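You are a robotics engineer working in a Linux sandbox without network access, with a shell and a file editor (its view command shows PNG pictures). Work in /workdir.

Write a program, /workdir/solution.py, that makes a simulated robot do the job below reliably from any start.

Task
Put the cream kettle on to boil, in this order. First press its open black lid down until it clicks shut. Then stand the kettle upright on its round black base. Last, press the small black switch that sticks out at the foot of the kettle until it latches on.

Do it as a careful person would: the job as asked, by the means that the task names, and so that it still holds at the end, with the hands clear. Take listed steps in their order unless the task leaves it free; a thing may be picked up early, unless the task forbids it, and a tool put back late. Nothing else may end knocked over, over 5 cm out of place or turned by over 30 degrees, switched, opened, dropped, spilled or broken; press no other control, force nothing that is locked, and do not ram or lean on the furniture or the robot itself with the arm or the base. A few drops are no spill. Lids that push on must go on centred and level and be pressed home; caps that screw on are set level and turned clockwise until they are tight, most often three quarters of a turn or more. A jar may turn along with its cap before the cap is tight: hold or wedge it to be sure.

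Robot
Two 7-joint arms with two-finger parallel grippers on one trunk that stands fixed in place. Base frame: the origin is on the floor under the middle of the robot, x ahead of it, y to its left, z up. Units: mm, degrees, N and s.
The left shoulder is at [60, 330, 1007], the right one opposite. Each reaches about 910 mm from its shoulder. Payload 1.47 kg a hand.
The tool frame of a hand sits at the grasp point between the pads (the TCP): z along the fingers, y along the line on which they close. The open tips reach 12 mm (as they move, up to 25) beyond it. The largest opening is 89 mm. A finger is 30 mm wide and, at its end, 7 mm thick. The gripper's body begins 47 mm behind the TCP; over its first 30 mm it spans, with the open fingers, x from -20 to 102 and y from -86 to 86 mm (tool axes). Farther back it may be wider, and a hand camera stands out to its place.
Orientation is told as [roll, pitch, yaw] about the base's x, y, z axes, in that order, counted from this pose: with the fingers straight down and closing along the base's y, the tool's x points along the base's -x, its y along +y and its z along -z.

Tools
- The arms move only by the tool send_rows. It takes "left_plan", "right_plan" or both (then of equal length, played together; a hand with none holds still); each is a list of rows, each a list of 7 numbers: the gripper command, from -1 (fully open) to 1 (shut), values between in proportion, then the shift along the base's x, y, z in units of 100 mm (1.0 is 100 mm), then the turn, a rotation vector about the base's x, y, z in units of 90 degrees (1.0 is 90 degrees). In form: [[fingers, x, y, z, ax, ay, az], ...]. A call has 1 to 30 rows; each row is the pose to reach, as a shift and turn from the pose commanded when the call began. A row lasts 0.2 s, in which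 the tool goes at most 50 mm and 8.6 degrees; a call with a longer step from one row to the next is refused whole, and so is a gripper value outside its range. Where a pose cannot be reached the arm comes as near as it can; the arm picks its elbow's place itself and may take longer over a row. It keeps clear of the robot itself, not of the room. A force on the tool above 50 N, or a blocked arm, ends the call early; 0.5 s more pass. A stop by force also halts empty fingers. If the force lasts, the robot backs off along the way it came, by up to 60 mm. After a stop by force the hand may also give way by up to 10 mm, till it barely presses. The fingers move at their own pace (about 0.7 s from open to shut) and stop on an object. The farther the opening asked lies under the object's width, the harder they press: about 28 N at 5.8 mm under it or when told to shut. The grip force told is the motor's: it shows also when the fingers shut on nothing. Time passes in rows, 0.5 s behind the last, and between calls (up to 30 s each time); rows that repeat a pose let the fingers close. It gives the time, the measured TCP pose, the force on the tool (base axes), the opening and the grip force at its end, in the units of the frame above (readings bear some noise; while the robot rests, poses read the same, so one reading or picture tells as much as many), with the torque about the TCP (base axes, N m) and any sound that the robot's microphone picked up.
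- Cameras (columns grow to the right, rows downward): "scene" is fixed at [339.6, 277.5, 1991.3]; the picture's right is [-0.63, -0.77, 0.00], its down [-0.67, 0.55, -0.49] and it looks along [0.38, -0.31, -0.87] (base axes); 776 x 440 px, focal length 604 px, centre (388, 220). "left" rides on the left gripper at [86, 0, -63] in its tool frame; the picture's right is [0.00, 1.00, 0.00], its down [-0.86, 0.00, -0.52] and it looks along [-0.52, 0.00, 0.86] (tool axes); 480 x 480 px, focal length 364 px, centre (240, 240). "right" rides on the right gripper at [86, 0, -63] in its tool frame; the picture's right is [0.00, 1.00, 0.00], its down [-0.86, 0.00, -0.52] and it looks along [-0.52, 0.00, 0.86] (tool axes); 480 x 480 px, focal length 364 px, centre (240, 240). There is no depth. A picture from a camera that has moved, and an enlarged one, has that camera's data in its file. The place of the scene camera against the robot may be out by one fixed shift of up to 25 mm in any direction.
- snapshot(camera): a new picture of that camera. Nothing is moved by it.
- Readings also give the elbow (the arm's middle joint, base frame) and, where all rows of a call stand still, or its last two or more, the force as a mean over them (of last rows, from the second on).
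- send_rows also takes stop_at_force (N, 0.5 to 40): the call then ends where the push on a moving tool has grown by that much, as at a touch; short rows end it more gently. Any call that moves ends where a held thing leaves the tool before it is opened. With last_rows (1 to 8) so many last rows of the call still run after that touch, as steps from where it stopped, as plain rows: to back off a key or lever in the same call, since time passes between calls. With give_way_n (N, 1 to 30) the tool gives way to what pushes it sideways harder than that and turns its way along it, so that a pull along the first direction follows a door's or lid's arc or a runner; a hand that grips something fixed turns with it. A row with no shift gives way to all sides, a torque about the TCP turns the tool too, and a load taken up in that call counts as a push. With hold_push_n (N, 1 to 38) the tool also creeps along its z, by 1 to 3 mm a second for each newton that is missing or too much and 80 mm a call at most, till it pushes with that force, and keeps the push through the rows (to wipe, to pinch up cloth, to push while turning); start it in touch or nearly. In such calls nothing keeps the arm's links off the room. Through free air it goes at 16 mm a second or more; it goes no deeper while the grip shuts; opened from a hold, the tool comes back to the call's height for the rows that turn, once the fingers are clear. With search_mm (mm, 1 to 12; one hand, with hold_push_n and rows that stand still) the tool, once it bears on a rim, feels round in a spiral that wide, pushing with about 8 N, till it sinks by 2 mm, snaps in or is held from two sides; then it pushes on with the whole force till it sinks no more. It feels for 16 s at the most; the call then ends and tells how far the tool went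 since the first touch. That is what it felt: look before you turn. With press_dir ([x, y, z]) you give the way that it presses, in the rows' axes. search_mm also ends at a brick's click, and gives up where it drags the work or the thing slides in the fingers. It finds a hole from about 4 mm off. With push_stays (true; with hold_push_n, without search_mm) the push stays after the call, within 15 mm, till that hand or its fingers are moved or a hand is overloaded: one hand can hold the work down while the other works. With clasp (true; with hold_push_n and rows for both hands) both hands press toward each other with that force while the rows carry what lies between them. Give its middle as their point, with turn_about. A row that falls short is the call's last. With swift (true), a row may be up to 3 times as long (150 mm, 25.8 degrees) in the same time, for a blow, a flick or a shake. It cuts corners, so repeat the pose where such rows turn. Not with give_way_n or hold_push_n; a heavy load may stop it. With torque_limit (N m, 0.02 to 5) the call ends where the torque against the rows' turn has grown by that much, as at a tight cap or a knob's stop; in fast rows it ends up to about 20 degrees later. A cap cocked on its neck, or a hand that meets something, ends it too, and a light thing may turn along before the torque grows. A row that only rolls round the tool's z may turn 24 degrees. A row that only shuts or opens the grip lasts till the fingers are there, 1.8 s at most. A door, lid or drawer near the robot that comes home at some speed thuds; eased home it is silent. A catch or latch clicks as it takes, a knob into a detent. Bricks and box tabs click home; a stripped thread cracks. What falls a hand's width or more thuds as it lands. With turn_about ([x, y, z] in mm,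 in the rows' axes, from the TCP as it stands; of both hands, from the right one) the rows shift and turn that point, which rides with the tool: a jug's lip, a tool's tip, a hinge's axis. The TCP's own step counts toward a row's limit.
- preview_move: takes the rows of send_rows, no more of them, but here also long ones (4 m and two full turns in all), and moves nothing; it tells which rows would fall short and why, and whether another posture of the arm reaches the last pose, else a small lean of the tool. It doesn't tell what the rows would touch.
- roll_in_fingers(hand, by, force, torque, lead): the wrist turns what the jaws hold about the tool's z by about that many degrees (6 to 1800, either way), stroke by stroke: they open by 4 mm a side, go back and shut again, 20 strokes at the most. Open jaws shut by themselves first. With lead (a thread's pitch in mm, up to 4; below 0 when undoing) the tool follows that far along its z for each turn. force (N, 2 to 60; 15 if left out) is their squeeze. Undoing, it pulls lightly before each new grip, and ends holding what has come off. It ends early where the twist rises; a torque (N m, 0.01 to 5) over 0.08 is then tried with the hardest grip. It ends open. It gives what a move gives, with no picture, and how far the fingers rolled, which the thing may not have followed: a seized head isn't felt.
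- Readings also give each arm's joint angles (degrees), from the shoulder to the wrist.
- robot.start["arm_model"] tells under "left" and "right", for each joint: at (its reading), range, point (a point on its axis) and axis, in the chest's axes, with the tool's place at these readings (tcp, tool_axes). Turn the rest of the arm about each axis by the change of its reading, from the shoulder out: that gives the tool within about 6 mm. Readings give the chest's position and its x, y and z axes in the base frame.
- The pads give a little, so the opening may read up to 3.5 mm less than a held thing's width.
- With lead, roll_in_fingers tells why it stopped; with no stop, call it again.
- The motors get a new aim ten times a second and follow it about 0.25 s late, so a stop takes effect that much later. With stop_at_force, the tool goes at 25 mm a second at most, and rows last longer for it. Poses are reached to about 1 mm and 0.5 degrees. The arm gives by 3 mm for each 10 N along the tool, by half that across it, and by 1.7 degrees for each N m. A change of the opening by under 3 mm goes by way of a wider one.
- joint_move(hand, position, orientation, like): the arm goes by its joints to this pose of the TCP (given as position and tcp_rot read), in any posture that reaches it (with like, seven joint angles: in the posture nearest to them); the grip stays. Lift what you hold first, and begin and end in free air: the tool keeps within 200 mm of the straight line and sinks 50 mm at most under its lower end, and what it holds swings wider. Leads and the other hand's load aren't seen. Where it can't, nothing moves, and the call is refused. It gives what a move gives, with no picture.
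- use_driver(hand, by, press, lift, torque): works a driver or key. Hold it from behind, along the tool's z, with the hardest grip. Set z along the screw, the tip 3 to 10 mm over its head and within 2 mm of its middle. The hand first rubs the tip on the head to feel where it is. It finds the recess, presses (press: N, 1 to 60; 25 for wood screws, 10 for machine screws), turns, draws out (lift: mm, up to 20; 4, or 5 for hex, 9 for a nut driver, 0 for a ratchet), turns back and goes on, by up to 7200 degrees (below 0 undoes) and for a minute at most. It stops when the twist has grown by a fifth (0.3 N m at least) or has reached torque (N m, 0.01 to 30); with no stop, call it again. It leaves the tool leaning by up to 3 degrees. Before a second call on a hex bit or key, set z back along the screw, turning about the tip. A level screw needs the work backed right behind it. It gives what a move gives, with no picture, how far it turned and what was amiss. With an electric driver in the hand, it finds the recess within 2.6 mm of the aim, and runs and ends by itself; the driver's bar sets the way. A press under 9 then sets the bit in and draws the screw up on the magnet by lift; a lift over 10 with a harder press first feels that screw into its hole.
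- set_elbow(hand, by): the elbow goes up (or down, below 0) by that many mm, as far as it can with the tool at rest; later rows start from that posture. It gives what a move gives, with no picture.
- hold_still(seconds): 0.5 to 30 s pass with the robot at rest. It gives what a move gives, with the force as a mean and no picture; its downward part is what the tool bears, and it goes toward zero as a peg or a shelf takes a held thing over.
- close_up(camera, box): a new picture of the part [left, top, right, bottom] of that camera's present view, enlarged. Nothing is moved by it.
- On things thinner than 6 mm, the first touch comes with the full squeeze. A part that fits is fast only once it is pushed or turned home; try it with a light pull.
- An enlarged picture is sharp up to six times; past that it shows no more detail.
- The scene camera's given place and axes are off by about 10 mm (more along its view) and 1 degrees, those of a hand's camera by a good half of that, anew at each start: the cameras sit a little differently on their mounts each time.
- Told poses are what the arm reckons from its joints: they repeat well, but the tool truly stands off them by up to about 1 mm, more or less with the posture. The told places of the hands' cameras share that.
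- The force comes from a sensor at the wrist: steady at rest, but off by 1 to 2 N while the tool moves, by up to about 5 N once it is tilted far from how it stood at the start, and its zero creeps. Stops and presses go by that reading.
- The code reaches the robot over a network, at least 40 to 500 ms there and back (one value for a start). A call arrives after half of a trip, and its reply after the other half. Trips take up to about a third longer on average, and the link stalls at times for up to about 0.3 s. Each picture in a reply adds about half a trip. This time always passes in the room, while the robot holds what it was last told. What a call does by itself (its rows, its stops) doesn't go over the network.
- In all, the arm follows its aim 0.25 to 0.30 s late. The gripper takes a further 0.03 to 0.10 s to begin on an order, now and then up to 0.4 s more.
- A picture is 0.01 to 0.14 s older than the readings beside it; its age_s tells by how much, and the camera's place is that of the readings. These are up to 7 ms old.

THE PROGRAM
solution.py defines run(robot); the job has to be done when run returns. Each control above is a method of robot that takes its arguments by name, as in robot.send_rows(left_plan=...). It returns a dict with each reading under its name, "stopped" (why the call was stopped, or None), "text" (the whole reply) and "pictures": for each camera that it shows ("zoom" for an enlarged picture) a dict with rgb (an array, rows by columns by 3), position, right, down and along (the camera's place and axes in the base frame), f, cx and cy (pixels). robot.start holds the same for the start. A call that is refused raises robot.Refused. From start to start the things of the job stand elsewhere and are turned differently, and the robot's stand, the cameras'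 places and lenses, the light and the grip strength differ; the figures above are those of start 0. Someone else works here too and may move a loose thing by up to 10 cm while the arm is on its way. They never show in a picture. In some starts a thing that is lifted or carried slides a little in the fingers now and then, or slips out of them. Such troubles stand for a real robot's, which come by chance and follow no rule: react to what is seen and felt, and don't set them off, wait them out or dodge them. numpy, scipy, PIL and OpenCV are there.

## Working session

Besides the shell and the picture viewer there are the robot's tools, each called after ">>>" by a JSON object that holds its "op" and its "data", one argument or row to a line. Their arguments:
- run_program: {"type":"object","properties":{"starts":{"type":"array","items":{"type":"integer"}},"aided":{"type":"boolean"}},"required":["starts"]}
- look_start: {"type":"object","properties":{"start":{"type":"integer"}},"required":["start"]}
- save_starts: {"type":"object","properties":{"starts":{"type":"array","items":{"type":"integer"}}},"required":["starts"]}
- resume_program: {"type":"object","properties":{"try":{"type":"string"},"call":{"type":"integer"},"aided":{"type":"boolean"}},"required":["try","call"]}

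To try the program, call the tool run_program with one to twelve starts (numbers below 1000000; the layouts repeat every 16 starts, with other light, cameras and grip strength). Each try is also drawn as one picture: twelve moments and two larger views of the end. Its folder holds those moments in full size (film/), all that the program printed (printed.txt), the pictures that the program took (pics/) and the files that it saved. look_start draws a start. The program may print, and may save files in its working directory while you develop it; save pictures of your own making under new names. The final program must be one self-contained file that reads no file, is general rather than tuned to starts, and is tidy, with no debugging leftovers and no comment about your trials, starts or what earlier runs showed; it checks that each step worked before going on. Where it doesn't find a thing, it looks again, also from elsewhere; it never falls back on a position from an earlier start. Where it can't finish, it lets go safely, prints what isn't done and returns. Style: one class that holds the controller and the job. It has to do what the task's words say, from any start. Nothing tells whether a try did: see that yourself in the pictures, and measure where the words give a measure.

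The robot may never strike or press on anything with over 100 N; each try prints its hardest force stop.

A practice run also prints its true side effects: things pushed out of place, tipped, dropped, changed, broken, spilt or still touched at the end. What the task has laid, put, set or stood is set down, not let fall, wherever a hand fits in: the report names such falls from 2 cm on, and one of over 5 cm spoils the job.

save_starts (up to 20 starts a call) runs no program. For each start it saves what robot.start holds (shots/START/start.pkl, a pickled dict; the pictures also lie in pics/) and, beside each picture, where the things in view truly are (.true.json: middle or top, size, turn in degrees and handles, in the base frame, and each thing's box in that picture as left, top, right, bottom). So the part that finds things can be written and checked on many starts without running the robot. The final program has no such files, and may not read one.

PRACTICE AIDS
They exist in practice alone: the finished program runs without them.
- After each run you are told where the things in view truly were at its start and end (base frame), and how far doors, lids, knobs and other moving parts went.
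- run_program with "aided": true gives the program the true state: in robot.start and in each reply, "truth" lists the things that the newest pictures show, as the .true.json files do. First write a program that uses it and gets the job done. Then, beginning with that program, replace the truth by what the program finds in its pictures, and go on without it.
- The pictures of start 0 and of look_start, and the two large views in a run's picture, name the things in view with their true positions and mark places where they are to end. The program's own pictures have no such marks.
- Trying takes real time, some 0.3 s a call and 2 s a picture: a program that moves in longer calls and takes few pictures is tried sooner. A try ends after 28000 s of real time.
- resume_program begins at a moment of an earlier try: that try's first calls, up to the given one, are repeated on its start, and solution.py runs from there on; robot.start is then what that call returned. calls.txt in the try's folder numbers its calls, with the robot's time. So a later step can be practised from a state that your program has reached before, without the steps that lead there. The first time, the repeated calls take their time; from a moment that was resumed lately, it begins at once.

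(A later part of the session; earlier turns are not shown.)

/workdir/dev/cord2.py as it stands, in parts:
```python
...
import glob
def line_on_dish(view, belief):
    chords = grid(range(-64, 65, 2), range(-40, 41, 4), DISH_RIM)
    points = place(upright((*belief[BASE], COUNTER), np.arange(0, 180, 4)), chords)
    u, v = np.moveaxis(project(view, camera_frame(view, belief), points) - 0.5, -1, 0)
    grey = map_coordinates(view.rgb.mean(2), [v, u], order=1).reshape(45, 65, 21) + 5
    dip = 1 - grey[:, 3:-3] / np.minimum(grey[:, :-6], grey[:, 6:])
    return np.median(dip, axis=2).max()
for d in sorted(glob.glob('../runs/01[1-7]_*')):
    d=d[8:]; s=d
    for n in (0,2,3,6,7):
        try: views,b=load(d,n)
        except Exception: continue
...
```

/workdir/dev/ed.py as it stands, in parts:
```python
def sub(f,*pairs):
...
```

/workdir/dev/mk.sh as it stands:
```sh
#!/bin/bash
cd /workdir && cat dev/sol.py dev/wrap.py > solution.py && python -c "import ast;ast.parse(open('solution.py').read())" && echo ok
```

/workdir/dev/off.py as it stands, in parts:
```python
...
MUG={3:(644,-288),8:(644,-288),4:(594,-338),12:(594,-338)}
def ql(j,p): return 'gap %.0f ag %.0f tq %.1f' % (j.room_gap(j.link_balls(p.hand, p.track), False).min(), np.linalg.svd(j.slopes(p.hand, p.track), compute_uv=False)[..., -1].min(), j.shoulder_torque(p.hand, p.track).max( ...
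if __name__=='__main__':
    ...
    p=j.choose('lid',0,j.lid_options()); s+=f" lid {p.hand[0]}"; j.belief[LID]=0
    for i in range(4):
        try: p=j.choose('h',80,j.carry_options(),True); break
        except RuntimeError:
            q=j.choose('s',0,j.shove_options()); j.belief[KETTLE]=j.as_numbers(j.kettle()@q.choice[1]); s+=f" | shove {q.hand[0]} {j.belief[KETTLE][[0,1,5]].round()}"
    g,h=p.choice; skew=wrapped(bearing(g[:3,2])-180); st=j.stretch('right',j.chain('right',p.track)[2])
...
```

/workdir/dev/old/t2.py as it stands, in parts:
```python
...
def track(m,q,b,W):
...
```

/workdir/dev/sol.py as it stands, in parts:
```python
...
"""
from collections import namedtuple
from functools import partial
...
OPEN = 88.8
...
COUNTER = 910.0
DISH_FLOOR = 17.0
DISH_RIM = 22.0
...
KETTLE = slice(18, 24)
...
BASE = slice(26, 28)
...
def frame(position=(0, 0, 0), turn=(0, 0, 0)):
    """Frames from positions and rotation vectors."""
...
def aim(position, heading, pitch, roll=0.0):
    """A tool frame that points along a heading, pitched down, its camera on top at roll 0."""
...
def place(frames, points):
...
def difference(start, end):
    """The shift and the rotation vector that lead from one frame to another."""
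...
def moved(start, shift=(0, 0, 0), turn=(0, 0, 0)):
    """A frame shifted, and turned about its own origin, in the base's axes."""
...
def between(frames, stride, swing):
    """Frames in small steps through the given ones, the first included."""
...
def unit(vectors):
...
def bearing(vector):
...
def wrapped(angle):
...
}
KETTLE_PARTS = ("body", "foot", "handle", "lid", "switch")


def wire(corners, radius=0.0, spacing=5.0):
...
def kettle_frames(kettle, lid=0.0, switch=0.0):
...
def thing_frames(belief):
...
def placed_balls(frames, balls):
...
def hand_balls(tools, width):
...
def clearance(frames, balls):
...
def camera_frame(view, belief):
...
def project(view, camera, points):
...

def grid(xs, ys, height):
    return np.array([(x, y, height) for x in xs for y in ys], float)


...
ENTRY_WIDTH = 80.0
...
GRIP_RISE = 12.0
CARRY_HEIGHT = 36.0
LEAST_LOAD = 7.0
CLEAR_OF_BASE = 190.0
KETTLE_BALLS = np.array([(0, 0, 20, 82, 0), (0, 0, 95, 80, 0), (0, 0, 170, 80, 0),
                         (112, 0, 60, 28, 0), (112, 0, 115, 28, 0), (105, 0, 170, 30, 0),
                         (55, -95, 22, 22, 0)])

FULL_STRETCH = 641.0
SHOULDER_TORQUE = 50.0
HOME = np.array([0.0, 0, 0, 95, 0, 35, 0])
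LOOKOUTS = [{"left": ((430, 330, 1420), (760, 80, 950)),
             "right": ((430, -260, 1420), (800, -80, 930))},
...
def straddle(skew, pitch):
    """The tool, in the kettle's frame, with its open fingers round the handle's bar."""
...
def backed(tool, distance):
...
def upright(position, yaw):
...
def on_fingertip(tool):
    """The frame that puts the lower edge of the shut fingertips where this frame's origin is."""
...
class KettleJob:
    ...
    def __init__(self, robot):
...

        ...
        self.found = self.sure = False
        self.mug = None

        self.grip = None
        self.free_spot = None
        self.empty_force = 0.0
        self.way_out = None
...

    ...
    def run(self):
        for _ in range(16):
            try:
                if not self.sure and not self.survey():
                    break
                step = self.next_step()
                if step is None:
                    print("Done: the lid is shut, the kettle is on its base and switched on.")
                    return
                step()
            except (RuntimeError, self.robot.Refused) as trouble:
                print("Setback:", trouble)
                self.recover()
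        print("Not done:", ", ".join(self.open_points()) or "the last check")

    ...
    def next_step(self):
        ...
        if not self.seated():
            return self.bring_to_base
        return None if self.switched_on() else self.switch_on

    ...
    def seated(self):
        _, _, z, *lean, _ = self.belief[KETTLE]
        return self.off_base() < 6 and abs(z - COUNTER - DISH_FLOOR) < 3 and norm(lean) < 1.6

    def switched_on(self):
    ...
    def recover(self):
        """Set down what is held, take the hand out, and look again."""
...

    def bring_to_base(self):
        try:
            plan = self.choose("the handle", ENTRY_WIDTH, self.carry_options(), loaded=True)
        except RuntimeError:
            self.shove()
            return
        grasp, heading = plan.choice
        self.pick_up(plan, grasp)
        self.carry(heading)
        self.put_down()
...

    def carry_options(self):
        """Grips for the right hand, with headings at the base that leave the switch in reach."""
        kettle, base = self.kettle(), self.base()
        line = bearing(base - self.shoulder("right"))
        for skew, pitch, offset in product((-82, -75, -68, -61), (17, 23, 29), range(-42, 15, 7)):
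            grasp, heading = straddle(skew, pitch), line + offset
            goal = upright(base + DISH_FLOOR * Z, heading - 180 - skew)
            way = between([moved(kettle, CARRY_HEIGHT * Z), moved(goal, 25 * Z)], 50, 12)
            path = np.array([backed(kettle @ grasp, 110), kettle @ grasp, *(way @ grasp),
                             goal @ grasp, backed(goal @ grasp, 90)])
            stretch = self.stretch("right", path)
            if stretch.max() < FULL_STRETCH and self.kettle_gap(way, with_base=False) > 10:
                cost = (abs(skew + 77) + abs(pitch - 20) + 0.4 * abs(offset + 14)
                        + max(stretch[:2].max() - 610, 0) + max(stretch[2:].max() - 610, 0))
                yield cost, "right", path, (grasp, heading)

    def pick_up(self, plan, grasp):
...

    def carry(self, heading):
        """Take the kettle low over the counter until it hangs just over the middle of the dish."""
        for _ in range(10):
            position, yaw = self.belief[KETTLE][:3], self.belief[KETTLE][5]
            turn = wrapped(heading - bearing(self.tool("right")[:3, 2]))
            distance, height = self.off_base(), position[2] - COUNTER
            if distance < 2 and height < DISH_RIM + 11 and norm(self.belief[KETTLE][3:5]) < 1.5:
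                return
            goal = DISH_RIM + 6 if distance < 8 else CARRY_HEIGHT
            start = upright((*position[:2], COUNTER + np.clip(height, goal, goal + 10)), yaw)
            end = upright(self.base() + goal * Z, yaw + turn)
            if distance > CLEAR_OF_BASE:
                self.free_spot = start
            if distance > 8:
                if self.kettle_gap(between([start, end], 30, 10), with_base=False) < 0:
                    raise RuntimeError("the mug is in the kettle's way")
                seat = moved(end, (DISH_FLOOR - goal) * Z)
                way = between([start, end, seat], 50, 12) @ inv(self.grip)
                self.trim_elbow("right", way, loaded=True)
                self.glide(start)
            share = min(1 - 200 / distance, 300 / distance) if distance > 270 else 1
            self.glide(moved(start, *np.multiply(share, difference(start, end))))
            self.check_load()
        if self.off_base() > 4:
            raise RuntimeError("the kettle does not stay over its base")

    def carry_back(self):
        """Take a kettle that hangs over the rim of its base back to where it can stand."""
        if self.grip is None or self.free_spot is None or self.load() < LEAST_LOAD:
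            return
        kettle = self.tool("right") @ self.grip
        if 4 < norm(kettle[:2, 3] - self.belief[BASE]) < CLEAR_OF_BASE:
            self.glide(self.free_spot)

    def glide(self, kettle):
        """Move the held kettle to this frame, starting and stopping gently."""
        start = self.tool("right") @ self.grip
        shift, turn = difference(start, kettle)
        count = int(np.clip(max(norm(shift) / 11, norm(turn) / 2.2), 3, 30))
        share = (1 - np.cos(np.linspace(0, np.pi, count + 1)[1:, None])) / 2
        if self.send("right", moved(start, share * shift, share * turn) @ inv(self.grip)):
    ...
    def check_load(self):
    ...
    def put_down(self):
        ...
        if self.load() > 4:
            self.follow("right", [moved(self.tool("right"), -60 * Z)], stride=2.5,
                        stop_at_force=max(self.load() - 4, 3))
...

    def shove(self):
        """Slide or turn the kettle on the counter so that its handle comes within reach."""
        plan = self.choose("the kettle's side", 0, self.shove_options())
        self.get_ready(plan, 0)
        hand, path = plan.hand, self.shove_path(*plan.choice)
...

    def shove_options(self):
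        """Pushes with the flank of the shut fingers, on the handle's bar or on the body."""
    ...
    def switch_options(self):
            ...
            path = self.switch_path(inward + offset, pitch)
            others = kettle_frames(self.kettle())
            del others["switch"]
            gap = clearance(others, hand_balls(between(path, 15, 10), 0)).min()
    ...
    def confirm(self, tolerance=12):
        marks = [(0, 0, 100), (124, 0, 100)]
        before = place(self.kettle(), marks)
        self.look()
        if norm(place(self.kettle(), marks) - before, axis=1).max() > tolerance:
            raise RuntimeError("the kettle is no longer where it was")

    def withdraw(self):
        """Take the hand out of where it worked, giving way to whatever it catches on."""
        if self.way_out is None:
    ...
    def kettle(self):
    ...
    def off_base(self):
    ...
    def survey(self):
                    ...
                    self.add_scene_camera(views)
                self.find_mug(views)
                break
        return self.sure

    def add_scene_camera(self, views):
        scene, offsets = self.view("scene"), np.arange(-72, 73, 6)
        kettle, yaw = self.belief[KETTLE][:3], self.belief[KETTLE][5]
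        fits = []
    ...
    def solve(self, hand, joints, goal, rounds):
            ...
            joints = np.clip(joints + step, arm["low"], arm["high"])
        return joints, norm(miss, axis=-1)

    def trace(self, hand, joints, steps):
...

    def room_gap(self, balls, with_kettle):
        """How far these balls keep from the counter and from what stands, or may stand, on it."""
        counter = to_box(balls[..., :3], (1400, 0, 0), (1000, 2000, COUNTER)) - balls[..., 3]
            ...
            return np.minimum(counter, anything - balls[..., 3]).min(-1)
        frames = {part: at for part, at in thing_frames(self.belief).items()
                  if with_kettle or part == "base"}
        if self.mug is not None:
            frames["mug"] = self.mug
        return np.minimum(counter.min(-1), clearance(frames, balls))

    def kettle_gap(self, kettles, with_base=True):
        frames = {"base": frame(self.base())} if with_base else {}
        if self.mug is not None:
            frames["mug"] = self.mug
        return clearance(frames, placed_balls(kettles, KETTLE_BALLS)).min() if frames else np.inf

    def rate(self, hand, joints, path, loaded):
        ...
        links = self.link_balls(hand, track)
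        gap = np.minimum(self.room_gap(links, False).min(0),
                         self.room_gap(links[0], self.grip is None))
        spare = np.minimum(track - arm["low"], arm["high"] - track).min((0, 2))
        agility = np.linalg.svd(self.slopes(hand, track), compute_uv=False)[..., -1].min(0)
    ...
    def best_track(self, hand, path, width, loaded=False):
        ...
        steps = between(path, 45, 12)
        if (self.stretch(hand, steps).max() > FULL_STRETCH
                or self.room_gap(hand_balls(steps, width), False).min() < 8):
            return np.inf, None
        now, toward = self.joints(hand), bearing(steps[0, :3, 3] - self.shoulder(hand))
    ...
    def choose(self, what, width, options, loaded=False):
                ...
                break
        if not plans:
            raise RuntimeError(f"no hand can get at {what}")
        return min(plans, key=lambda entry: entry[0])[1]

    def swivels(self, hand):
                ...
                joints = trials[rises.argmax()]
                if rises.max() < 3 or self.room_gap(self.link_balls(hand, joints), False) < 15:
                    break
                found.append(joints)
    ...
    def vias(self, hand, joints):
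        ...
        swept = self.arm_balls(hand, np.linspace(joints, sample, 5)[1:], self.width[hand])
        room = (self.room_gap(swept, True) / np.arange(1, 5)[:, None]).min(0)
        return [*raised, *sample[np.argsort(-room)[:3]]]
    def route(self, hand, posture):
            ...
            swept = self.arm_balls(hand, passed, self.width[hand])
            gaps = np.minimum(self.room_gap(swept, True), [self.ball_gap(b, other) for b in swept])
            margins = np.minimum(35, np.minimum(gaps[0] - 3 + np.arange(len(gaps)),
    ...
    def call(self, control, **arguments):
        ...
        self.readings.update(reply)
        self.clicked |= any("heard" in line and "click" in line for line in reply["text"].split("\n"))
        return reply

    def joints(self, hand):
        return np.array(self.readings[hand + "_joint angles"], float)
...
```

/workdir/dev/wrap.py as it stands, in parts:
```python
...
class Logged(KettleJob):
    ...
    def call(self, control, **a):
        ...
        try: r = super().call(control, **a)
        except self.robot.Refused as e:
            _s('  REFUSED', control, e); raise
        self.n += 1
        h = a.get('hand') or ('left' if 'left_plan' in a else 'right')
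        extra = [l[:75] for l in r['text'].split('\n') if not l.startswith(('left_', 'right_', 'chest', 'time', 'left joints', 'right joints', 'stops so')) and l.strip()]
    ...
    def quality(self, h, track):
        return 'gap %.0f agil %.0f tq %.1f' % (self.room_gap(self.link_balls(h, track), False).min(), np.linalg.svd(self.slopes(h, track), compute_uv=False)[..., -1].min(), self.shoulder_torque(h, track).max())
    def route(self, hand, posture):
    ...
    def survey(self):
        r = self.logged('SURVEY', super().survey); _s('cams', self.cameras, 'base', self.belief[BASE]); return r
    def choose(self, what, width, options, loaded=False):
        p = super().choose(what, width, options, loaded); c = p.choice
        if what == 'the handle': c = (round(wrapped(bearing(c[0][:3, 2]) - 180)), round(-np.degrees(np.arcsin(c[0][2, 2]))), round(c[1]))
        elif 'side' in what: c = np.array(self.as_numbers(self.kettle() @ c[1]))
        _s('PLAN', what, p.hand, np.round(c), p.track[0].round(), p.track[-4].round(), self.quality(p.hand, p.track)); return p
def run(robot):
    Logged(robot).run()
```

```bash
cd /workdir/dev && cp sol.py old/sol_v3.py && cat ed.py && cat > p1.py <<'E'
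from ed import sub
F='sol.py'
sub(F,'from collections import namedtuple','from collections import Counter, namedtuple')
sub(F,'''def grid(xs, ys, height):
''','''def line_on_dish(view, belief):
    """By what share the darkest thin line across the base's dish is darker than its sides."""
    chords = grid(range(-64, 65, 2), range(-40, 41, 4), DISH_RIM)
    points = place(upright((*belief[BASE], COUNTER), np.arange(0, 180, 4)), chords)
    u, v = np.moveaxis(project(view, camera_frame(view, belief), points) - 0.5, -1, 0)
    grey = map_coordinates(view.rgb.mean(2), [v, u], order=1).reshape(45, 65, 21) + 5
    return np.median(1 - grey[:, 3:-3] / np.minimum(grey[:, :-6], grey[:, 6:]), axis=2).max()


def grid(xs, ys, height):
''')
sub(F,'''CARRY_HEIGHT = 36.0
''','''CARRY_HEIGHT = 36.0
CORD_HEIGHT = 66.0
''')
sub(F,'''FULL_STRETCH = 641.0
''','''FULL_STRETCH = 641.0
CARRY_REACH = 930.0
PULL_LIMIT = 44.0
''')
sub(F,'''        self.mug = None

        self.grip = None''','''        self.mug = None
        self.cord_on_dish = False

        self.pulls = []
        self.grip = None''')
sub(F,'''        for _ in range(16):
            try:
                if not self.sure and not self.survey():
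                    break
                step = self.next_step()
                if step is None:
                    print("Done: the lid is shut, the kettle is on its base and switched on.")
                    return
                step()
            except (RuntimeError, self.robot.Refused) as trouble:
                print("Setback:", trouble)
                self.recover()
''','''        troubles = Counter()
        for _ in range(24):
            try:
                if not self.sure and not self.survey():
                    raise RuntimeError("the kettle or its base is not to be found")
                step = self.next_step()
                if step is None:
                    print("Done: the lid is shut, the kettle is on its base and switched on.")
                    if self.cord_on_dish:
                        print("Mind: the cord lay across the base and runs under the kettle.")
                    return
                step()
            except (RuntimeError, self.robot.Refused) as trouble:
                print("Setback:", trouble)
                self.recover()
                troubles[str(trouble)] += 1
                if max(troubles.values()) > 3:
                    break
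''')
sub(F,'''            return self.bring_to_base
''','''            return self.pull_base if self.base_too_far() else self.bring_to_base
''')
sub(F,'''        _, _, z, *lean, _ = self.belief[KETTLE]
        return self.off_base() < 6 and abs(z - COUNTER - DISH_FLOOR) < 3 and norm(lean) < 1.6
''','''        """Whether the kettle stands in the dish, as level as a cord across it allows."""
        _, _, z, *lean, _ = self.belief[KETTLE]
        errors = self.off_base(), abs(z - COUNTER - DISH_FLOOR), norm(lean)
        return all(np.less(errors, (11, 8, 5) if self.cord_on_dish else (6, 3, 1.6)))
''')
sub(F,'''    def bring_to_base(self):
''','''    def base_too_far(self):
        return (norm((self.base() - self.shoulder("right"))[:2]) > CARRY_REACH
                and self.off_base() > CLEAR_OF_BASE
                and len(self.pulls) < 4 and norm(sum(self.pulls)) < PULL_LIMIT - 6)

    def pull_base(self):
        """Draw the base a little nearer with a fingertip pressed into its dish."""
        self.pulls.append(np.zeros(3))
        plan = self.choose("the base", 0, self.pull_options())
        self.get_ready(plan, 0)
        hand, path, before = plan.hand, self.pull_path(*plan.choice), self.base()
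        self.way_out = (hand, 60 * Z, 30)
        self.creep(hand, [moved(path[1], 20 * Z)])
        if self.follow(hand, [moved(path[1], -8 * Z)], stride=2.5, stop_at_force=6):
            pressed = moved(self.tool(hand), -2.5 * Z)
            self.follow(hand, [pressed, moved(pressed, difference(path[1], path[2])[0])], stride=3)
        self.withdraw()
        self.look()
        self.pulls[-1] = self.base() - before

    def pull_options(self):
        line = bearing(self.base() - self.shoulder("right"))
        for side, offset, pitch in product((-5, -20, -35), (12, 0, -12, -24), (20, 26)):
            choice = (line + 180 + side, line + offset, pitch)
            path = self.pull_path(*choice)
            if clearance(kettle_frames(self.kettle()), hand_balls(path, 0)).min() > 20:
                yield self.stretch("right", path).max() - 2 * pitch, "right", path, choice

    def pull_path(self, side, heading, pitch):
        """At first toward the shoulder; after that the way in which the cord let the base go."""
        inward, pulled = (self.shoulder("right") - self.base()) * (1, 1, 0), sum(self.pulls)
        way, most = (unit(pulled), 35) if norm(pulled) > 6 else (unit(inward), 22)
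        needed = (norm(inward) - CARRY_REACH + 14) / max(way @ unit(inward), 0.3)
        shift = min(needed, most, PULL_LIMIT - norm(pulled)) * way
        spot = place(upright(self.base(), side), [(60, 0, DISH_FLOOR)])[0]
        touch = on_fingertip(aim(spot, heading, pitch))
        return np.array([moved(touch, 50 * Z), touch, moved(touch, shift),
                         moved(backed(touch, 30), shift + 60 * Z)])

    def bring_to_base(self):
''')
sub(F,'''        kettle, base = self.kettle(), self.base()
        line = bearing(base - self.shoulder("right"))
        for skew, pitch, offset in product((-82, -75, -68, -61), (17, 23, 29), range(-42, 15, 7)):
            grasp, heading = straddle(skew, pitch), line + offset
            goal = upright(base + DISH_FLOOR * Z, heading - 180 - skew)
            way = between([moved(kettle, CARRY_HEIGHT * Z), moved(goal, 25 * Z)], 50, 12)
            path = np.array([backed(kettle @ grasp, 110), kettle @ grasp, *(way @ grasp),
                             goal @ grasp, backed(goal @ grasp, 90)])
            stretch = self.stretch("right", path)
            if stretch.max() < FULL_STRETCH and self.kettle_gap(way, with_base=False) > 10:
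                cost = (abs(skew + 77) + abs(pitch - 20) + 0.4 * abs(offset + 14)
                        + max(stretch[:2].max() - 610, 0) + max(stretch[2:].max() - 610, 0))
                yield cost, "right", path, (grasp, heading)
''','''        kettle, line = self.kettle(), bearing(self.base() - self.shoulder("right"))
        lifted = upright((*kettle[:2, 3], COUNTER + CARRY_HEIGHT), self.belief[KETTLE][5])
        for skew, pitch, offset in product((-82, -75, -68), (18, 23, 28), range(-42, 15, 7)):
            grasp, heading = straddle(skew, pitch), line + offset
            way = between(self.way_to_base(lifted, heading - 180 - skew), 50, 12)
            path = np.array([backed(kettle @ grasp, 110), kettle @ grasp, *(way @ grasp),
                             backed(way[-1] @ grasp, 90)])
            stretch = self.stretch("right", path)
            if stretch.max() < FULL_STRETCH and self.kettle_gap(way, with_base=False) > 10:
                cost = (3 * abs(skew + 77) + 2 * abs(pitch - 24) + 0.4 * abs(offset + 14)
                        + max(stretch[:2].max() - 610, 0) + max(stretch[2:].max() - 610, 0))
                yield cost, "right", path, (grasp, heading)

    def way_to_base(self, start, yaw):
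        """Kettle frames: low to a stop before the base, over its rim and cord, into its dish."""
        base, position = self.base(), start[:3, 3]
        outward = (position - base) * (1, 1, 0)
        side, height = (-X, CORD_HEIGHT) if self.cord_on_dish else (unit(outward), CARRY_HEIGHT)
        shift = base + min(norm(outward), 210) * side + CARRY_HEIGHT * Z - position
        if norm(outward) < CLEAR_OF_BASE or norm(shift[:2]) < 60:
            shift = np.zeros(3)
        over = upright(base + height * Z, yaw)
        stop = moved(start, shift, difference(start, over)[1] * norm(shift) / (norm(shift) + 210))
        return [start, stop, moved(stop, max(over[2, 3] - stop[2, 3], 0) * Z), over,
                upright(base + DISH_FLOOR * Z, yaw)]
''')
a=open(F).read(); i=a.index('    def carry(self, heading):'); k=a.index('    def carry_back(self):')
a=a[:i]+'''    def carry(self, heading):
        """Take the kettle low over the counter until it hangs just over the middle of the dish."""
        for _ in range(10):
            x, y, z, *lean, yaw = self.belief[KETTLE]
            distance, base = self.off_base(), self.base()
            if norm(lean) < 2:
                if distance < 2 and z < COUNTER + DISH_RIM + 11:
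                    return
                self.grip = inv(self.tool("right")) @ upright((x, y, z), yaw)
            if distance < 20:
                self.glide(upright(base + (DISH_RIM + 6) * Z, yaw))
            else:
                self.advance(upright((x, y, max(z, COUNTER + CARRY_HEIGHT)), yaw), heading)
            self.check_load()
            if distance > 20 and norm(self.base() - base) > 15 and self.off_base() < 150:
                self.cord_on_dish = True
        if self.off_base() > 4:
            raise RuntimeError("the kettle does not stay over its base")

    def advance(self, start, heading):
        """One leg of the carry, toward the heading that suits the way the kettle now hangs."""
        tool, postures, ways = self.tool("right"), self.swivels("right"), []
        yaw = bearing(start[:3, 0]) + heading - bearing(tool[:3, 2])
        for turn in range(-18, 19, 6):
            way = self.way_to_base(start, yaw + turn)
            kettles = between(way, 50, 12)
            path = kettles @ inv(self.grip)
            if self.kettle_gap(kettles, with_base=False) > 0 and self.in_reach("right", path, OPEN):
                cost = self.rate("right", postures, [tool, *path], True)[1].min()
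                cost += 1.5 * abs(turn) + max(self.stretch("right", path).max() - 610, 0)
                ways.append((cost, way, path))
        if self.off_base() > CLEAR_OF_BASE:
            self.free_spot = upright((*start[:2, 3], COUNTER + CARRY_HEIGHT), bearing(start[:3, 0]))
        if not ways:
            raise RuntimeError("the kettle has no clear way to its base")
        _, (_, stop, raised, over, _), path = min(ways, key=lambda entry: entry[0])
        self.trim_elbow("right", path, loaded=True)
        shift, turn = difference(start, stop)
        if norm(shift) > 1:
            share = min(300 / norm(shift), 1)
            legs = [start, moved(start, share * shift, share * turn)]
        else:
            legs = [raised, over]
        for leg in legs:
            self.glide(leg)

'''+a[k:]
open(F,'w').write(a)
sub(F,'''            self.glide(self.free_spot)
''','''            rise = max(kettle[2, 3], COUNTER + self.cord_on_dish * CORD_HEIGHT) - kettle[2, 3]
            self.glide(moved(kettle, rise * Z))
            self.glide(moved(self.free_spot, max(kettle[2, 3] + rise - self.free_spot[2, 3], 0) * Z))
''')
sub(F,'''moved(self.tool("right"), -60 * Z)''','''moved(self.tool("right"), -90 * Z)''')
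sub(F,'''            others = kettle_frames(self.kettle())
''','''            others = thing_frames(self.belief)
''')
sub(F,'''        marks = [(0, 0, 100), (124, 0, 100)]
        before = place(self.kettle(), marks)
        self.look()
        if norm(place(self.kettle(), marks) - before, axis=1).max() > tolerance:
            raise RuntimeError("the kettle is no longer where it was")
''','''        marks = [(0, 0, 100), (124, 0, 100)]
        before, base = place(self.kettle(), marks), self.base()
        self.look()
        if norm(place(self.kettle(), marks) - before, axis=1).max() > tolerance:
            raise RuntimeError("the kettle is no longer where it was")
        if norm(self.base() - base) > 15:
            raise RuntimeError("the base is no longer where it was")
''')
sub(F,'''                self.find_mug(views)
                break
''','''                self.find_mug(views)
                if self.off_base() > CLEAR_OF_BASE:
                    lines = [line_on_dish(view, self.belief) for view in views]
                    self.cord_on_dish = sorted(lines)[-2] > 0.06
                if self.mug is not None:
                    break
''')
sub(F,'''    def room_gap(self, balls, with_kettle):
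''','''    def room_gap(self, balls, apart_from=()):
''')
sub(F,'''        frames = {part: at for part, at in thing_frames(self.belief).items()
                  if with_kettle or part == "base"}
        if self.mug is not None:
            frames["mug"] = self.mug
        return np.minimum(counter.min(-1), clearance(frames, balls))

    def kettle_gap(self, kettles, with_base=True):
        frames = {"base": frame(self.base())} if with_base else {}
        if self.mug is not None:
            frames["mug"] = self.mug
        return clearance(frames, placed_balls(kettles, KETTLE_BALLS)).min() if frames else np.inf
''','''        return np.minimum(counter.min(-1), self.thing_gap(balls, apart_from))

    def thing_gap(self, balls, apart_from):
        frames = {part: at for part, at in dict(thing_frames(self.belief), mug=self.mug).items()
                  if part not in apart_from and at is not None}
        return clearance(frames, balls) if frames else np.full(balls.shape[:-2], np.inf)

    def kettle_gap(self, kettles, with_base=True):
        balls = placed_balls(kettles, KETTLE_BALLS)
        return self.thing_gap(balls, KETTLE_PARTS if with_base else WORK_PARTS).min()

    def in_reach(self, hand, tools, width):
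        return (self.stretch(hand, tools).max() < FULL_STRETCH
                and self.room_gap(hand_balls(tools, width), WORK_PARTS).min() > 8)
''')
sub(F,'''KETTLE_PARTS = ("body", "foot", "handle", "lid", "switch")
''','''KETTLE_PARTS = ("body", "foot", "handle", "lid", "switch")
WORK_PARTS = (*KETTLE_PARTS, "base")
''')
sub(F,'''        gap = np.minimum(self.room_gap(links, False).min(0),
                         self.room_gap(links[0], self.grip is None))
''','''        gap = self.room_gap(links, KETTLE_PARTS).min(0)
        if self.grip is None:
            gap = np.minimum(gap, self.room_gap(links[0]))
''')
sub(F,'''        if (self.stretch(hand, steps).max() > FULL_STRETCH
                or self.room_gap(hand_balls(steps, width), False).min() < 8):
''','''        if not self.in_reach(hand, steps, width):
''')
sub(F,'''                if rises.max() < 3 or self.room_gap(self.link_balls(hand, joints), False) < 15:
''','''                gap = self.room_gap(self.link_balls(hand, joints), KETTLE_PARTS)
                if rises.max() < 3 or gap < 15:
''')
sub(F,'room = (self.room_gap(swept, True) /','room = (self.room_gap(swept) /')
sub(F,'np.minimum(self.room_gap(swept, True), [','np.minimum(self.room_gap(swept), [')
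sub(F,'''        self.clicked |= any("heard" in line and "click" in line for line in reply["text"].split("\\n"))
        return reply
''','''        lines = reply["text"].splitlines()
        self.clicked |= any("heard" in line and "click" in line for line in lines)
        if any("leant on something" in line for line in lines):
            raise RuntimeError("an arm touched something")
        return reply
''')
sub('wrap.py',"self.room_gap(self.link_balls(h, track), False)","self.room_gap(self.link_balls(h, track), KETTLE_PARTS)")
sub('wrap.py',"_s('cams', self.cameras, 'base', self.belief[BASE])","_s('cams', self.cameras, 'base', self.belief[BASE], 'cord', self.cord_on_dish, [round(100 * line_on_dish(v, self.belief)) for v in self.views])")
sub('wrap.py',"""        except self.robot.Refused as e:
            _s('  REFUSED', control, e); raise""","""        except self.robot.Refused as e:
            _s('  REFUSED', control, e); raise
        except RuntimeError as e:
            self.n += 1; _s('  LEANT', self.n, control, [l for l in self.readings['text'].splitlines() if 'leant' in l]); raise""")
sub('off.py',"j.link_balls(p.hand, p.track), False)","j.link_balls(p.hand, p.track), KETTLE_PARTS)")
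sub('off.py',"MUG={3:","MUG={13:(594,-238),3:")
sub('off.py',"    return j\n","    j.cord_on_dish=n in(7,13)\n    return j\n")
sub('off.py',"    for i in range(4):\n","""    while j.base_too_far():
        j.pulls.append(np.zeros(3))
        try: q=j.choose('b',0,j.pull_options())
        except RuntimeError: s+=' NOPULL'; continue
        d=q.path[2,:3,3]-q.path[1,:3,3]
        if j.cord_on_dish: w=np.array([-.84,.545,0]); d=w*(d@w)
        j.pulls[-1]=d; j.belief[BASE]+=d[:2]; s+=f" | pull {np.round(q.choice)} {d[:2].round()} {ql(j,q)[:-8]}"
    for i in range(4):
""")
E
python p1.py && (python off.py 7 13 11 15 2 9 10 14 > /tmp/a.txt 2>&1 & python off.py 0 1 3 4 5 6 8 12 > /tmp/b.txt 2>&1; wait; cat /tmp/a.txt /tmp/b.txt | sed 's/ q \[[^]]*\] \[[^]]*\]//')
```

```text
def sub(f,*pairs):
    s=open(f).read()
    for a,b in zip(pairs[::2],pairs[1::2]):
        assert s.count(a)==1,(s.count(a),a)
        s=s.replace(a,b)
    open(f,'w').write(s)
7 [790 120 -144] lid l | pull [172 12 26] [-13 8] gap 29 ag 39 | skew -68 p 23 h -22 str 611 gap 52 ag 74 tq 45.2 sw [-14 30] gap 69 ag 72 5s
13 [629 152 -102] lid r | pull [177 5 26] [-12 8] gap 24 ag 33 | pull [178 18 26] [-25 16] gap 26 ag 44 | skew -75 p 23 h -16 str 624 gap 45 ag 60 tq 46.9 sw [-1 42] gap 74 ag 73 6s
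11 [766 121 -158] lid l | pull [189 14 26] [-19 -5] gap 39 ag 44 | shove r [766 121 -88] | skew -75 p 23 h -28 str 606 gap 62 ag 60 tq 44.2 sw [2 42] gap 65 ag 78 7s
15 [638 182 -174] lid l | pull [189 14 26] [-19 -5] gap 38 ag 44 | shove r [638 182 -104] | skew -75 p 23 h -28 str 606 gap 66 ag 76 tq 43.8 sw [2 42] gap 64 ag 78 7s
2 [724 9 -135] lid r | skew -75 p 23 h -31 str 615 gap 49 ag 68 tq 45.1 sw [-16 30] gap 54 ag 74 4s
9 [765 149 -121] lid l | skew -75 p 23 h -16 str 557 gap 71 ag 77 tq 43.2 sw [-1 42] gap 89 ag 62 4s
10 [721 162 -121] lid r | skew -75 p 23 h -20 str 549 gap 61 ag 61 tq 45.5 sw [-20 42] gap 58 ag 81 4s
14 [649 228 -28] lid l | skew -82 p 18 h -27 str 639 gap 33 ag 38 tq 47.3 sw [-5 42] gap 79 ag 76 4s
0 [703 164 -54] lid l | skew -75 p 23 h 9 str 586 gap 36 ag 61 tq 45.9 sw [39 42] gap 50 ag 102 5s
1 [675 233 -130] lid l | skew -75 p 23 h -12 str 593 gap 76 ag 54 tq 44.8 sw [48 42] gap 75 ag 93 5s
3 [739 99 174] lid l | shove r [739 99 -116] | skew -75 p 23 h -10 str 535 gap 81 ag 62 tq 36.5 sw [65 55] gap 108 ag 57 6s
4 [760 250 -26] lid l | shove l [647 137 -26] | skew -82 p 23 h -34 str 612 gap 47 ag 57 tq 45.6 sw [-12 42] gap 69 ag 80 6s
5 [661 -45 172] lid l | shove r [661 -45 -118] | skew -82 p 28 h -24 str 627 gap 46 ag 56 tq 48.0 sw [-2 42] gap 41 ag 82 5s
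6 [738 233 -160] lid l | shove r [738 233 -105] | skew -75 p 23 h -9 str 569 gap 62 ag 79 tq 44.6 sw [6 42] gap 73 ag 66 5s
8 [633 119 -59] lid r | skew -75 p 28 h -7 str 566 gap 48 ag 56 tq 38.2 sw [68 30] gap 66 ag 78 4s
12 [636 64 -68] lid r | skew -75 p 28 h -20 str 610 gap 38 ag 58 tq 45.5 sw [-5 42] gap 49 ag 77 4s
```

```bash
cd /workdir/dev && cat > p2.py <<'E'
from ed import sub
F='sol.py'
sub(F,'''        try:
            plan = self.choose("the handle", ENTRY_WIDTH, self.carry_options(), loaded=True)
        except RuntimeError:
            self.shove()
            return
        grasp, heading = plan.choice
''','''        plan = self.best_plan(ENTRY_WIDTH, self.carry_options(easy=True), loaded=True)
        push = None if plan else self.best_plan(0, self.shove_options())
        if push:
            self.shove(push)
            return
        plan = plan or self.choose("the handle", ENTRY_WIDTH, self.carry_options(), loaded=True)
        grasp, heading = plan.choice
''')
sub(F,'def carry_options(self):','def carry_options(self, easy=False):')
sub(F,'''            if stretch.max() < FULL_STRETCH and self.kettle_gap(way, with_base=False) > 10:
''','''            if easy and (skew > -75 or pitch < 23 or stretch[:3].max() > 625):
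                continue
            if stretch.max() < FULL_STRETCH and self.kettle_gap(way, with_base=False) > 10:
''')
sub(F,'''    def shove(self):
        """Slide or turn the kettle on the counter so that its handle comes within reach."""
        plan = self.choose("the kettle's side", 0, self.shove_options())
''','''    def shove(self, plan):
        """Slide or turn the kettle on the counter so that its handle comes within reach."""
''')
sub(F,'''    def choose(self, what, width, options, loaded=False):
''','''    def choose(self, what, width, options, loaded=False):
        plan = self.best_plan(width, options, loaded)
        if plan is None:
            raise RuntimeError(f"no hand can get at {what}")
        return plan

    def best_plan(self, width, options, loaded=False):
''')
sub(F,'''        if not plans:
            raise RuntimeError(f"no hand can get at {what}")
        return min(plans, key=lambda entry: entry[0])[1]
''','''        return min(plans, key=lambda entry: entry[0])[1] if plans else None
''')
a=open('wrap.py').read(); i=a.index('    def choose('); k=a.index('def run(robot)')
a=a[:i]+'''    def best_plan(self, width, options, loaded=False):
        p = super().best_plan(width, options, loaded)
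        if p is None: _s('PLAN none'); return p
        c = p.choice
        if loaded: c = (round(wrapped(bearing(c[0][:3, 2]) - 180)), round(-np.degrees(np.arcsin(c[0][2, 2]))), round(c[1]))
        elif np.ndim(c[0]): c = np.array(self.as_numbers(self.kettle() @ c[1]))
        f = sys._getframe(1); f = f.f_back if f.f_code.co_name == 'choose' else f
        _s('PLAN', f.f_code.co_name, p.hand, np.round(c), p.track[0].round(), p.track[-4].round(), self.quality(p.hand, p.track)); return p
'''+a[k:]
open('wrap.py','w').write(a)
sub('off.py',"""        try: p=j.choose('h',80,j.carry_options(),True); break
        except RuntimeError:
            q=j.choose('s',0,j.shove_options()); j.belief""","""        p=j.best_plan(80,j.carry_options(True),True)
        q=None if p else j.best_plan(0,j.shove_options())
        if not q: s+='' if p else ' HARD'; p=p or j.choose('h',80,j.carry_options(),True); break
        else:
            j.belief""")
E
python p2.py && (python off.py 7 14 > /tmp/a.txt 2>&1 & python off.py 4 5 12 > /tmp/b.txt 2>&1; wait; cat /tmp/a.txt /tmp/b.txt | sed 's/ q \[[^]]*\] \[[^]]*\]//'); ./mk.sh
```

```text
7 [790 120 -144] lid l | pull [172 12 26] [-13 8] gap 29 ag 39 | shove r [790 120 -104] | skew -75 p 23 h -29 str 624 gap 61 ag 59 tq 46.3 sw [-14 30] gap 70 ag 73 6s
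14 [649 228 -28] lid l | shove l [649 118 -28] | skew -82 p 23 h 8 str 606 gap 24 ag 60 tq 46.1 sw [45 42] gap 46 ag 96 4s
4 [760 250 -26] lid l | shove l [647 137 -26] | skew -82 p 23 h -34 str 612 gap 46 ag 47 tq 46.2 sw [-12 42] gap 70 ag 80 5s
5 [661 -45 172] lid l | shove r [661 -45 -118] | skew -82 p 28 h -31 str 630 gap 60 ag 52 tq 47.7 sw [-9 42] gap 60 ag 78 6s
12 [636 64 -68] lid r | skew -75 p 28 h -20 str 610 gap 38 ag 58 tq 45.5 sw [-5 42] gap 49 ag 77 4s
ok
```

>>> {"op": "run_program", "data": {
  "starts": [25,26,27,30,31,39,45],
  "aided": true
}}

```text
start 25: the program ran to its end; ended at 207 s after 96 calls; force stops 0; side effects: none; picture: runs/035_start25/film.png
truly, at the start (base frame, mm): kettle lid middle [739.0, 103.0, 1166.0], turned to 81.8 degrees (shut 0.0, open 82.0); kettle middle [749.0, 122.0, 1008.0], turned -121.0 degrees; kettle base top [851.0, -160.0, 927.0], turned -4.0 degrees; kettle switch middle [654.0, 150.0, 932.0], turned to 0.0 degrees (shut 0.0, open 14.0)
truly, at the end (base frame, mm): kettle lid middle [853.0, -167.0, 1125.0], turned to -0.0 degrees (shut 0.0, open 82.0); kettle middle [843.0, -193.0, 1024.0], turned -109.0 degrees; kettle switch middle [745.0, -185.0, 939.0], turned to 14.0 degrees (shut 0.0, open 14.0); mug middle [600.0, -270.0, 957.0], turned 70.0 degrees; kettle base middle [851.0, -160.0, 921.0], turned -5.0 degrees; kettle base cord middle [929.0, -1.0, 960.0]
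truly, parts that move: kettle lid turns from 0 (shut) to 82 (open) degrees: 81.8 at the start, -0 to 81.8 on the way, -0 at the end; kettle switch turns from 0 (shut) to 14 (open) degrees: 0 at the start, 0 to 14 on the way, 14 at the end; tap spout turns from 0 (shut) to 60 (open) degrees: 0 at the start, 0 to 0 on the way, 0 at the end
Done: the lid is shut, the kettle is on its base and switched on.

start 26: the program ran to its end; ended at 156 s after 95 calls; force stops 0; side effects: none; picture: runs/035_start26/film.png
truly, at the start (base frame, mm): kettle lid middle [694.0, 116.0, 1166.0], turned to 81.8 degrees (shut 0.0, open 82.0); kettle middle [705.0, 135.0, 1008.0], turned -121.0 degrees; kettle base top [911.0, -204.0, 927.0], turned -1.0 degrees; kettle switch middle [610.0, 164.0, 932.0], turned to 0.0 degrees (shut 0.0, open 14.0)
truly, at the end (base frame, mm): kettle lid middle [912.0, -209.0, 1125.0], turned to -0.0 degrees (shut 0.0, open 82.0); kettle middle [897.0, -233.0, 1024.0], turned -121.0 degrees; kettle switch middle [803.0, -204.0, 939.0], turned to 14.0 degrees (shut 0.0, open 14.0); mug middle [600.0, -270.0, 957.0], turned 70.0 degrees; kettle base middle [911.0, -204.0, 921.0], turned -1.0 degrees; kettle base cord middle [953.0, -17.0, 951.0]; kettle plug middle [1088.0, 60.0, 1060.0], turned -90.0 degrees
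truly, parts that move: kettle lid turns from 0 (shut) to 82 (open) degrees: 81.8 at the start, -0 to 81.8 on the way, -0 at the end; kettle switch turns from 0 (shut) to 14 (open) degrees: 0 at the start, 0 to 14 on the way, 14 at the end
Done: the lid is shut, the kettle is on its base and switched on.

start 27: the program ran to its end; ended at 257 s after 130 calls; force stops 0; side effects: none; picture: runs/035_start27/film.png
truly, at the start (base frame, mm): kettle lid middle [717.0, 100.0, 1166.0], turned to 81.8 degrees (shut 0.0, open 82.0); kettle middle [737.0, 109.0, 1008.0], turned -158.0 degrees; kettle base top [967.0, -100.0, 927.0], turned 163.0 degrees; kettle switch middle [678.0, 189.0, 932.0], turned to 0.0 degrees (shut 0.0, open 14.0)
truly, at the end (base frame, mm): kettle lid middle [948.0, -104.0, 1125.0], turned to -0.0 degrees (shut 0.0, open 82.0); kettle middle [930.0, -125.0, 1024.0], turned -128.0 degrees; kettle switch middle [840.0, -86.0, 938.0], turned to 14.0 degrees (shut 0.0, open 14.0); mug middle [600.0, -220.0, 957.0], turned 70.0 degrees; kettle base middle [949.0, -100.0, 921.0], turned 168.0 degrees; kettle base cord middle [1053.0, -40.0, 947.0]; kettle plug middle [1088.0, 110.0, 1060.0], turned -90.0 degrees
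truly, parts that move: kettle lid turns from 0 (shut) to 82 (open) degrees: 81.8 at the start, -0 to 81.8 on the way, -0 at the end; kettle switch turns from 0 (shut) to 14 (open) degrees: 0 at the start, 0 to 14 on the way, 14 at the end
Done: the lid is shut, the kettle is on its base and switched on.

start 30: the program ran to its end; ended at 192 s after 118 calls; force stops 0; side effects: none; picture: runs/035_start30/film.png
truly, at the start (base frame, mm): kettle lid middle [696.0, 203.0, 1166.0], turned to 81.8 degrees (shut 0.0, open 82.0); kettle middle [677.0, 213.0, 1008.0], turned -28.0 degrees; kettle base top [903.0, -108.0, 927.0], turned -67.0 degrees; kettle switch middle [652.0, 117.0, 932.0], turned to 0.0 degrees (shut 0.0, open 14.0)
truly, at the end (base frame, mm): kettle lid middle [906.0, -110.0, 1125.0], turned to -0.0 degrees (shut 0.0, open 82.0); kettle middle [904.0, -138.0, 1024.0], turned -93.0 degrees; kettle switch middle [808.0, -157.0, 939.0], turned to 14.0 degrees (shut 0.0, open 14.0); mug middle [600.0, -270.0, 957.0], turned 70.0 degrees; kettle base middle [903.0, -108.0, 921.0], turned -67.0 degrees; kettle base cord middle [1023.0, 73.0, 935.0]; kettle plug middle [1088.0, 60.0, 1060.0], turned -90.0 degrees
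truly, parts that move: kettle lid turns from 0 (shut) to 82 (open) degrees: 81.8 at the start, -0 to 81.8 on the way, -0 at the end; kettle switch turns from 0 (shut) to 14 (open) degrees: 0 at the start, 0 to 14 on the way, 14 at the end; top sink unit drawer slides from 0 (shut) to 475 (open) mm: 0 at the start, 0 to 0 on the way, 0 at the end
Done: the lid is shut, the kettle is on its base and switched on.

start 31: the program ran to its end; ended at 236 s after 137 calls; force stops 0; side effects: none; picture: runs/035_start31/film.png
truly, at the start (base frame, mm): kettle lid middle [585.0, 176.0, 1166.0], turned to 81.8 degrees (shut 0.0, open 82.0); kettle middle [607.0, 179.0, 1008.0], turned -174.0 degrees; kettle base top [967.0, -102.0, 927.0], turned -5.0 degrees; kettle switch middle [572.0, 273.0, 932.0], turned to 0.0 degrees (shut 0.0, open 14.0)
truly, at the end (base frame, mm): kettle lid middle [947.0, -115.0, 1125.0], turned to -0.0 degrees (shut 0.0, open 82.0); kettle middle [930.0, -137.0, 1024.0], turned -127.0 degrees; kettle switch middle [839.0, -98.0, 939.0], turned to 14.0 degrees (shut 0.0, open 14.0); mug middle [600.0, -220.0, 957.0], turned 70.0 degrees; kettle base middle [949.0, -107.0, 921.0], turned -5.0 degrees; kettle base cord middle [971.0, 74.0, 940.0]; kettle plug middle [1088.0, 110.0, 1060.0], turned -90.0 degrees
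truly, parts that move: kettle lid turns from 0 (shut) to 82 (open) degrees: 81.8 at the start, -0 to 81.8 on the way, -0 at the end; kettle switch turns from 0 (shut) to 14 (open) degrees: 0 at the start, 0 to 14 on the way, 14 at the end; top sink unit drawer slides from 0 (shut) to 475 (open) mm: 0 at the start, 0 to 0 on the way, 0 at the end; second sink unit drawer slides from 0 (shut) to 475 (open) mm: 0 at the start, 0 to 0 on the way, 0 at the end
Done: the lid is shut, the kettle is on its base and switched on.

start 39: the program ran to its end; ended at 227 s after 131 calls; force stops 0; side effects: none; picture: runs/035_start39/film.png
truly, at the start (base frame, mm): kettle lid middle [747.0, 88.0, 1166.0], turned to 81.8 degrees (shut 0.0, open 82.0); kettle middle [765.0, 101.0, 1008.0], turned -144.0 degrees; kettle base top [978.0, -132.0, 927.0], turned 84.0 degrees; kettle switch middle [688.0, 165.0, 932.0], turned to 0.0 degrees (shut 0.0, open 14.0)
truly, at the end (base frame, mm): kettle lid middle [968.0, -138.0, 1128.0], turned to -0.0 degrees (shut 0.0, open 82.0); kettle middle [944.0, -154.0, 1027.0], turned -135.0 degrees; kettle switch middle [857.0, -100.0, 946.0], turned to 14.0 degrees (shut 0.0, open 14.0); kettle base cord middle [966.0, -51.0, 953.0]; kettle base middle [962.0, -126.0, 921.0], turned 77.0 degrees; mug middle [600.0, -270.0, 957.0], turned 70.0 degrees; kettle plug middle [1088.0, 60.0, 1060.0], turned -90.0 degrees
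truly, parts that move: kettle lid turns from 0 (shut) to 82 (open) degrees: 81.8 at the start, -0 to 81.8 on the way, -0 at the end; kettle switch turns from 0 (shut) to 14 (open) degrees: 0 at the start, 0 to 14 on the way, 14 at the end; tap spout turns from 0 (shut) to 60 (open) degrees: 0 at the start, 0 to 0 on the way, 0 at the end
Done: the lid is shut, the kettle is on its base and switched on.
Mind: the cord lay across the base and runs under the kettle.

start 45: the program ran to its end; ended at 193 s after 123 calls; force stops 0; side effects: none; picture: runs/035_start45/film.png
truly, at the start (base frame, mm): kettle lid middle [618.0, 100.0, 1166.0], turned to 81.8 degrees (shut 0.0, open 82.0); kettle middle [622.0, 121.0, 1008.0], turned -102.0 degrees; kettle base top [978.0, -49.0, 927.0], turned 89.0 degrees; kettle switch middle [522.0, 118.0, 932.0], turned to 0.0 degrees (shut 0.0, open 14.0)
truly, at the end (base frame, mm): kettle lid middle [958.0, -28.0, 1128.0], turned to -0.0 degrees (shut 0.0, open 82.0); kettle middle [941.0, -47.0, 1027.0], turned -120.0 degrees; kettle switch middle [844.0, -15.0, 946.0], turned to 14.0 degrees (shut 0.0, open 14.0); kettle base cord middle [965.0, 27.0, 945.0]; kettle base middle [955.0, -13.0, 921.0], turned 79.0 degrees; mug middle [600.0, -220.0, 957.0], turned 70.0 degrees; top sink unit drawer middle [725.0, -29.0, 778.0], slid to 0.0 (shut 0.0, open 475.0); kettle plug middle [1088.0, 110.0, 1060.0], turned -90.0 degrees; second sink unit drawer middle [725.0, -29.0, 635.0], slid to 0.0 (shut 0.0, open 475.0)
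truly, parts that move: kettle lid turns from 0 (shut) to 82 (open) degrees: 81.8 at the start, -0 to 81.8 on the way, -0 at the end; kettle switch turns from 0 (shut) to 14 (open) degrees: 0 at the start, 0 to 14 on the way, 14 at the end; top sink unit drawer slides from 0 (shut) to 475 (open) mm: 0 at the start, 0 to 0 on the way, 0 at the end; second sink unit drawer slides from 0 (shut) to 475 (open) mm: 0 at the start, 0 to 0 on the way, 0 at the end
Done: the lid is shut, the kettle is on its base and switched on.
Mind: the cord lay across the base and runs under the kettle.
```

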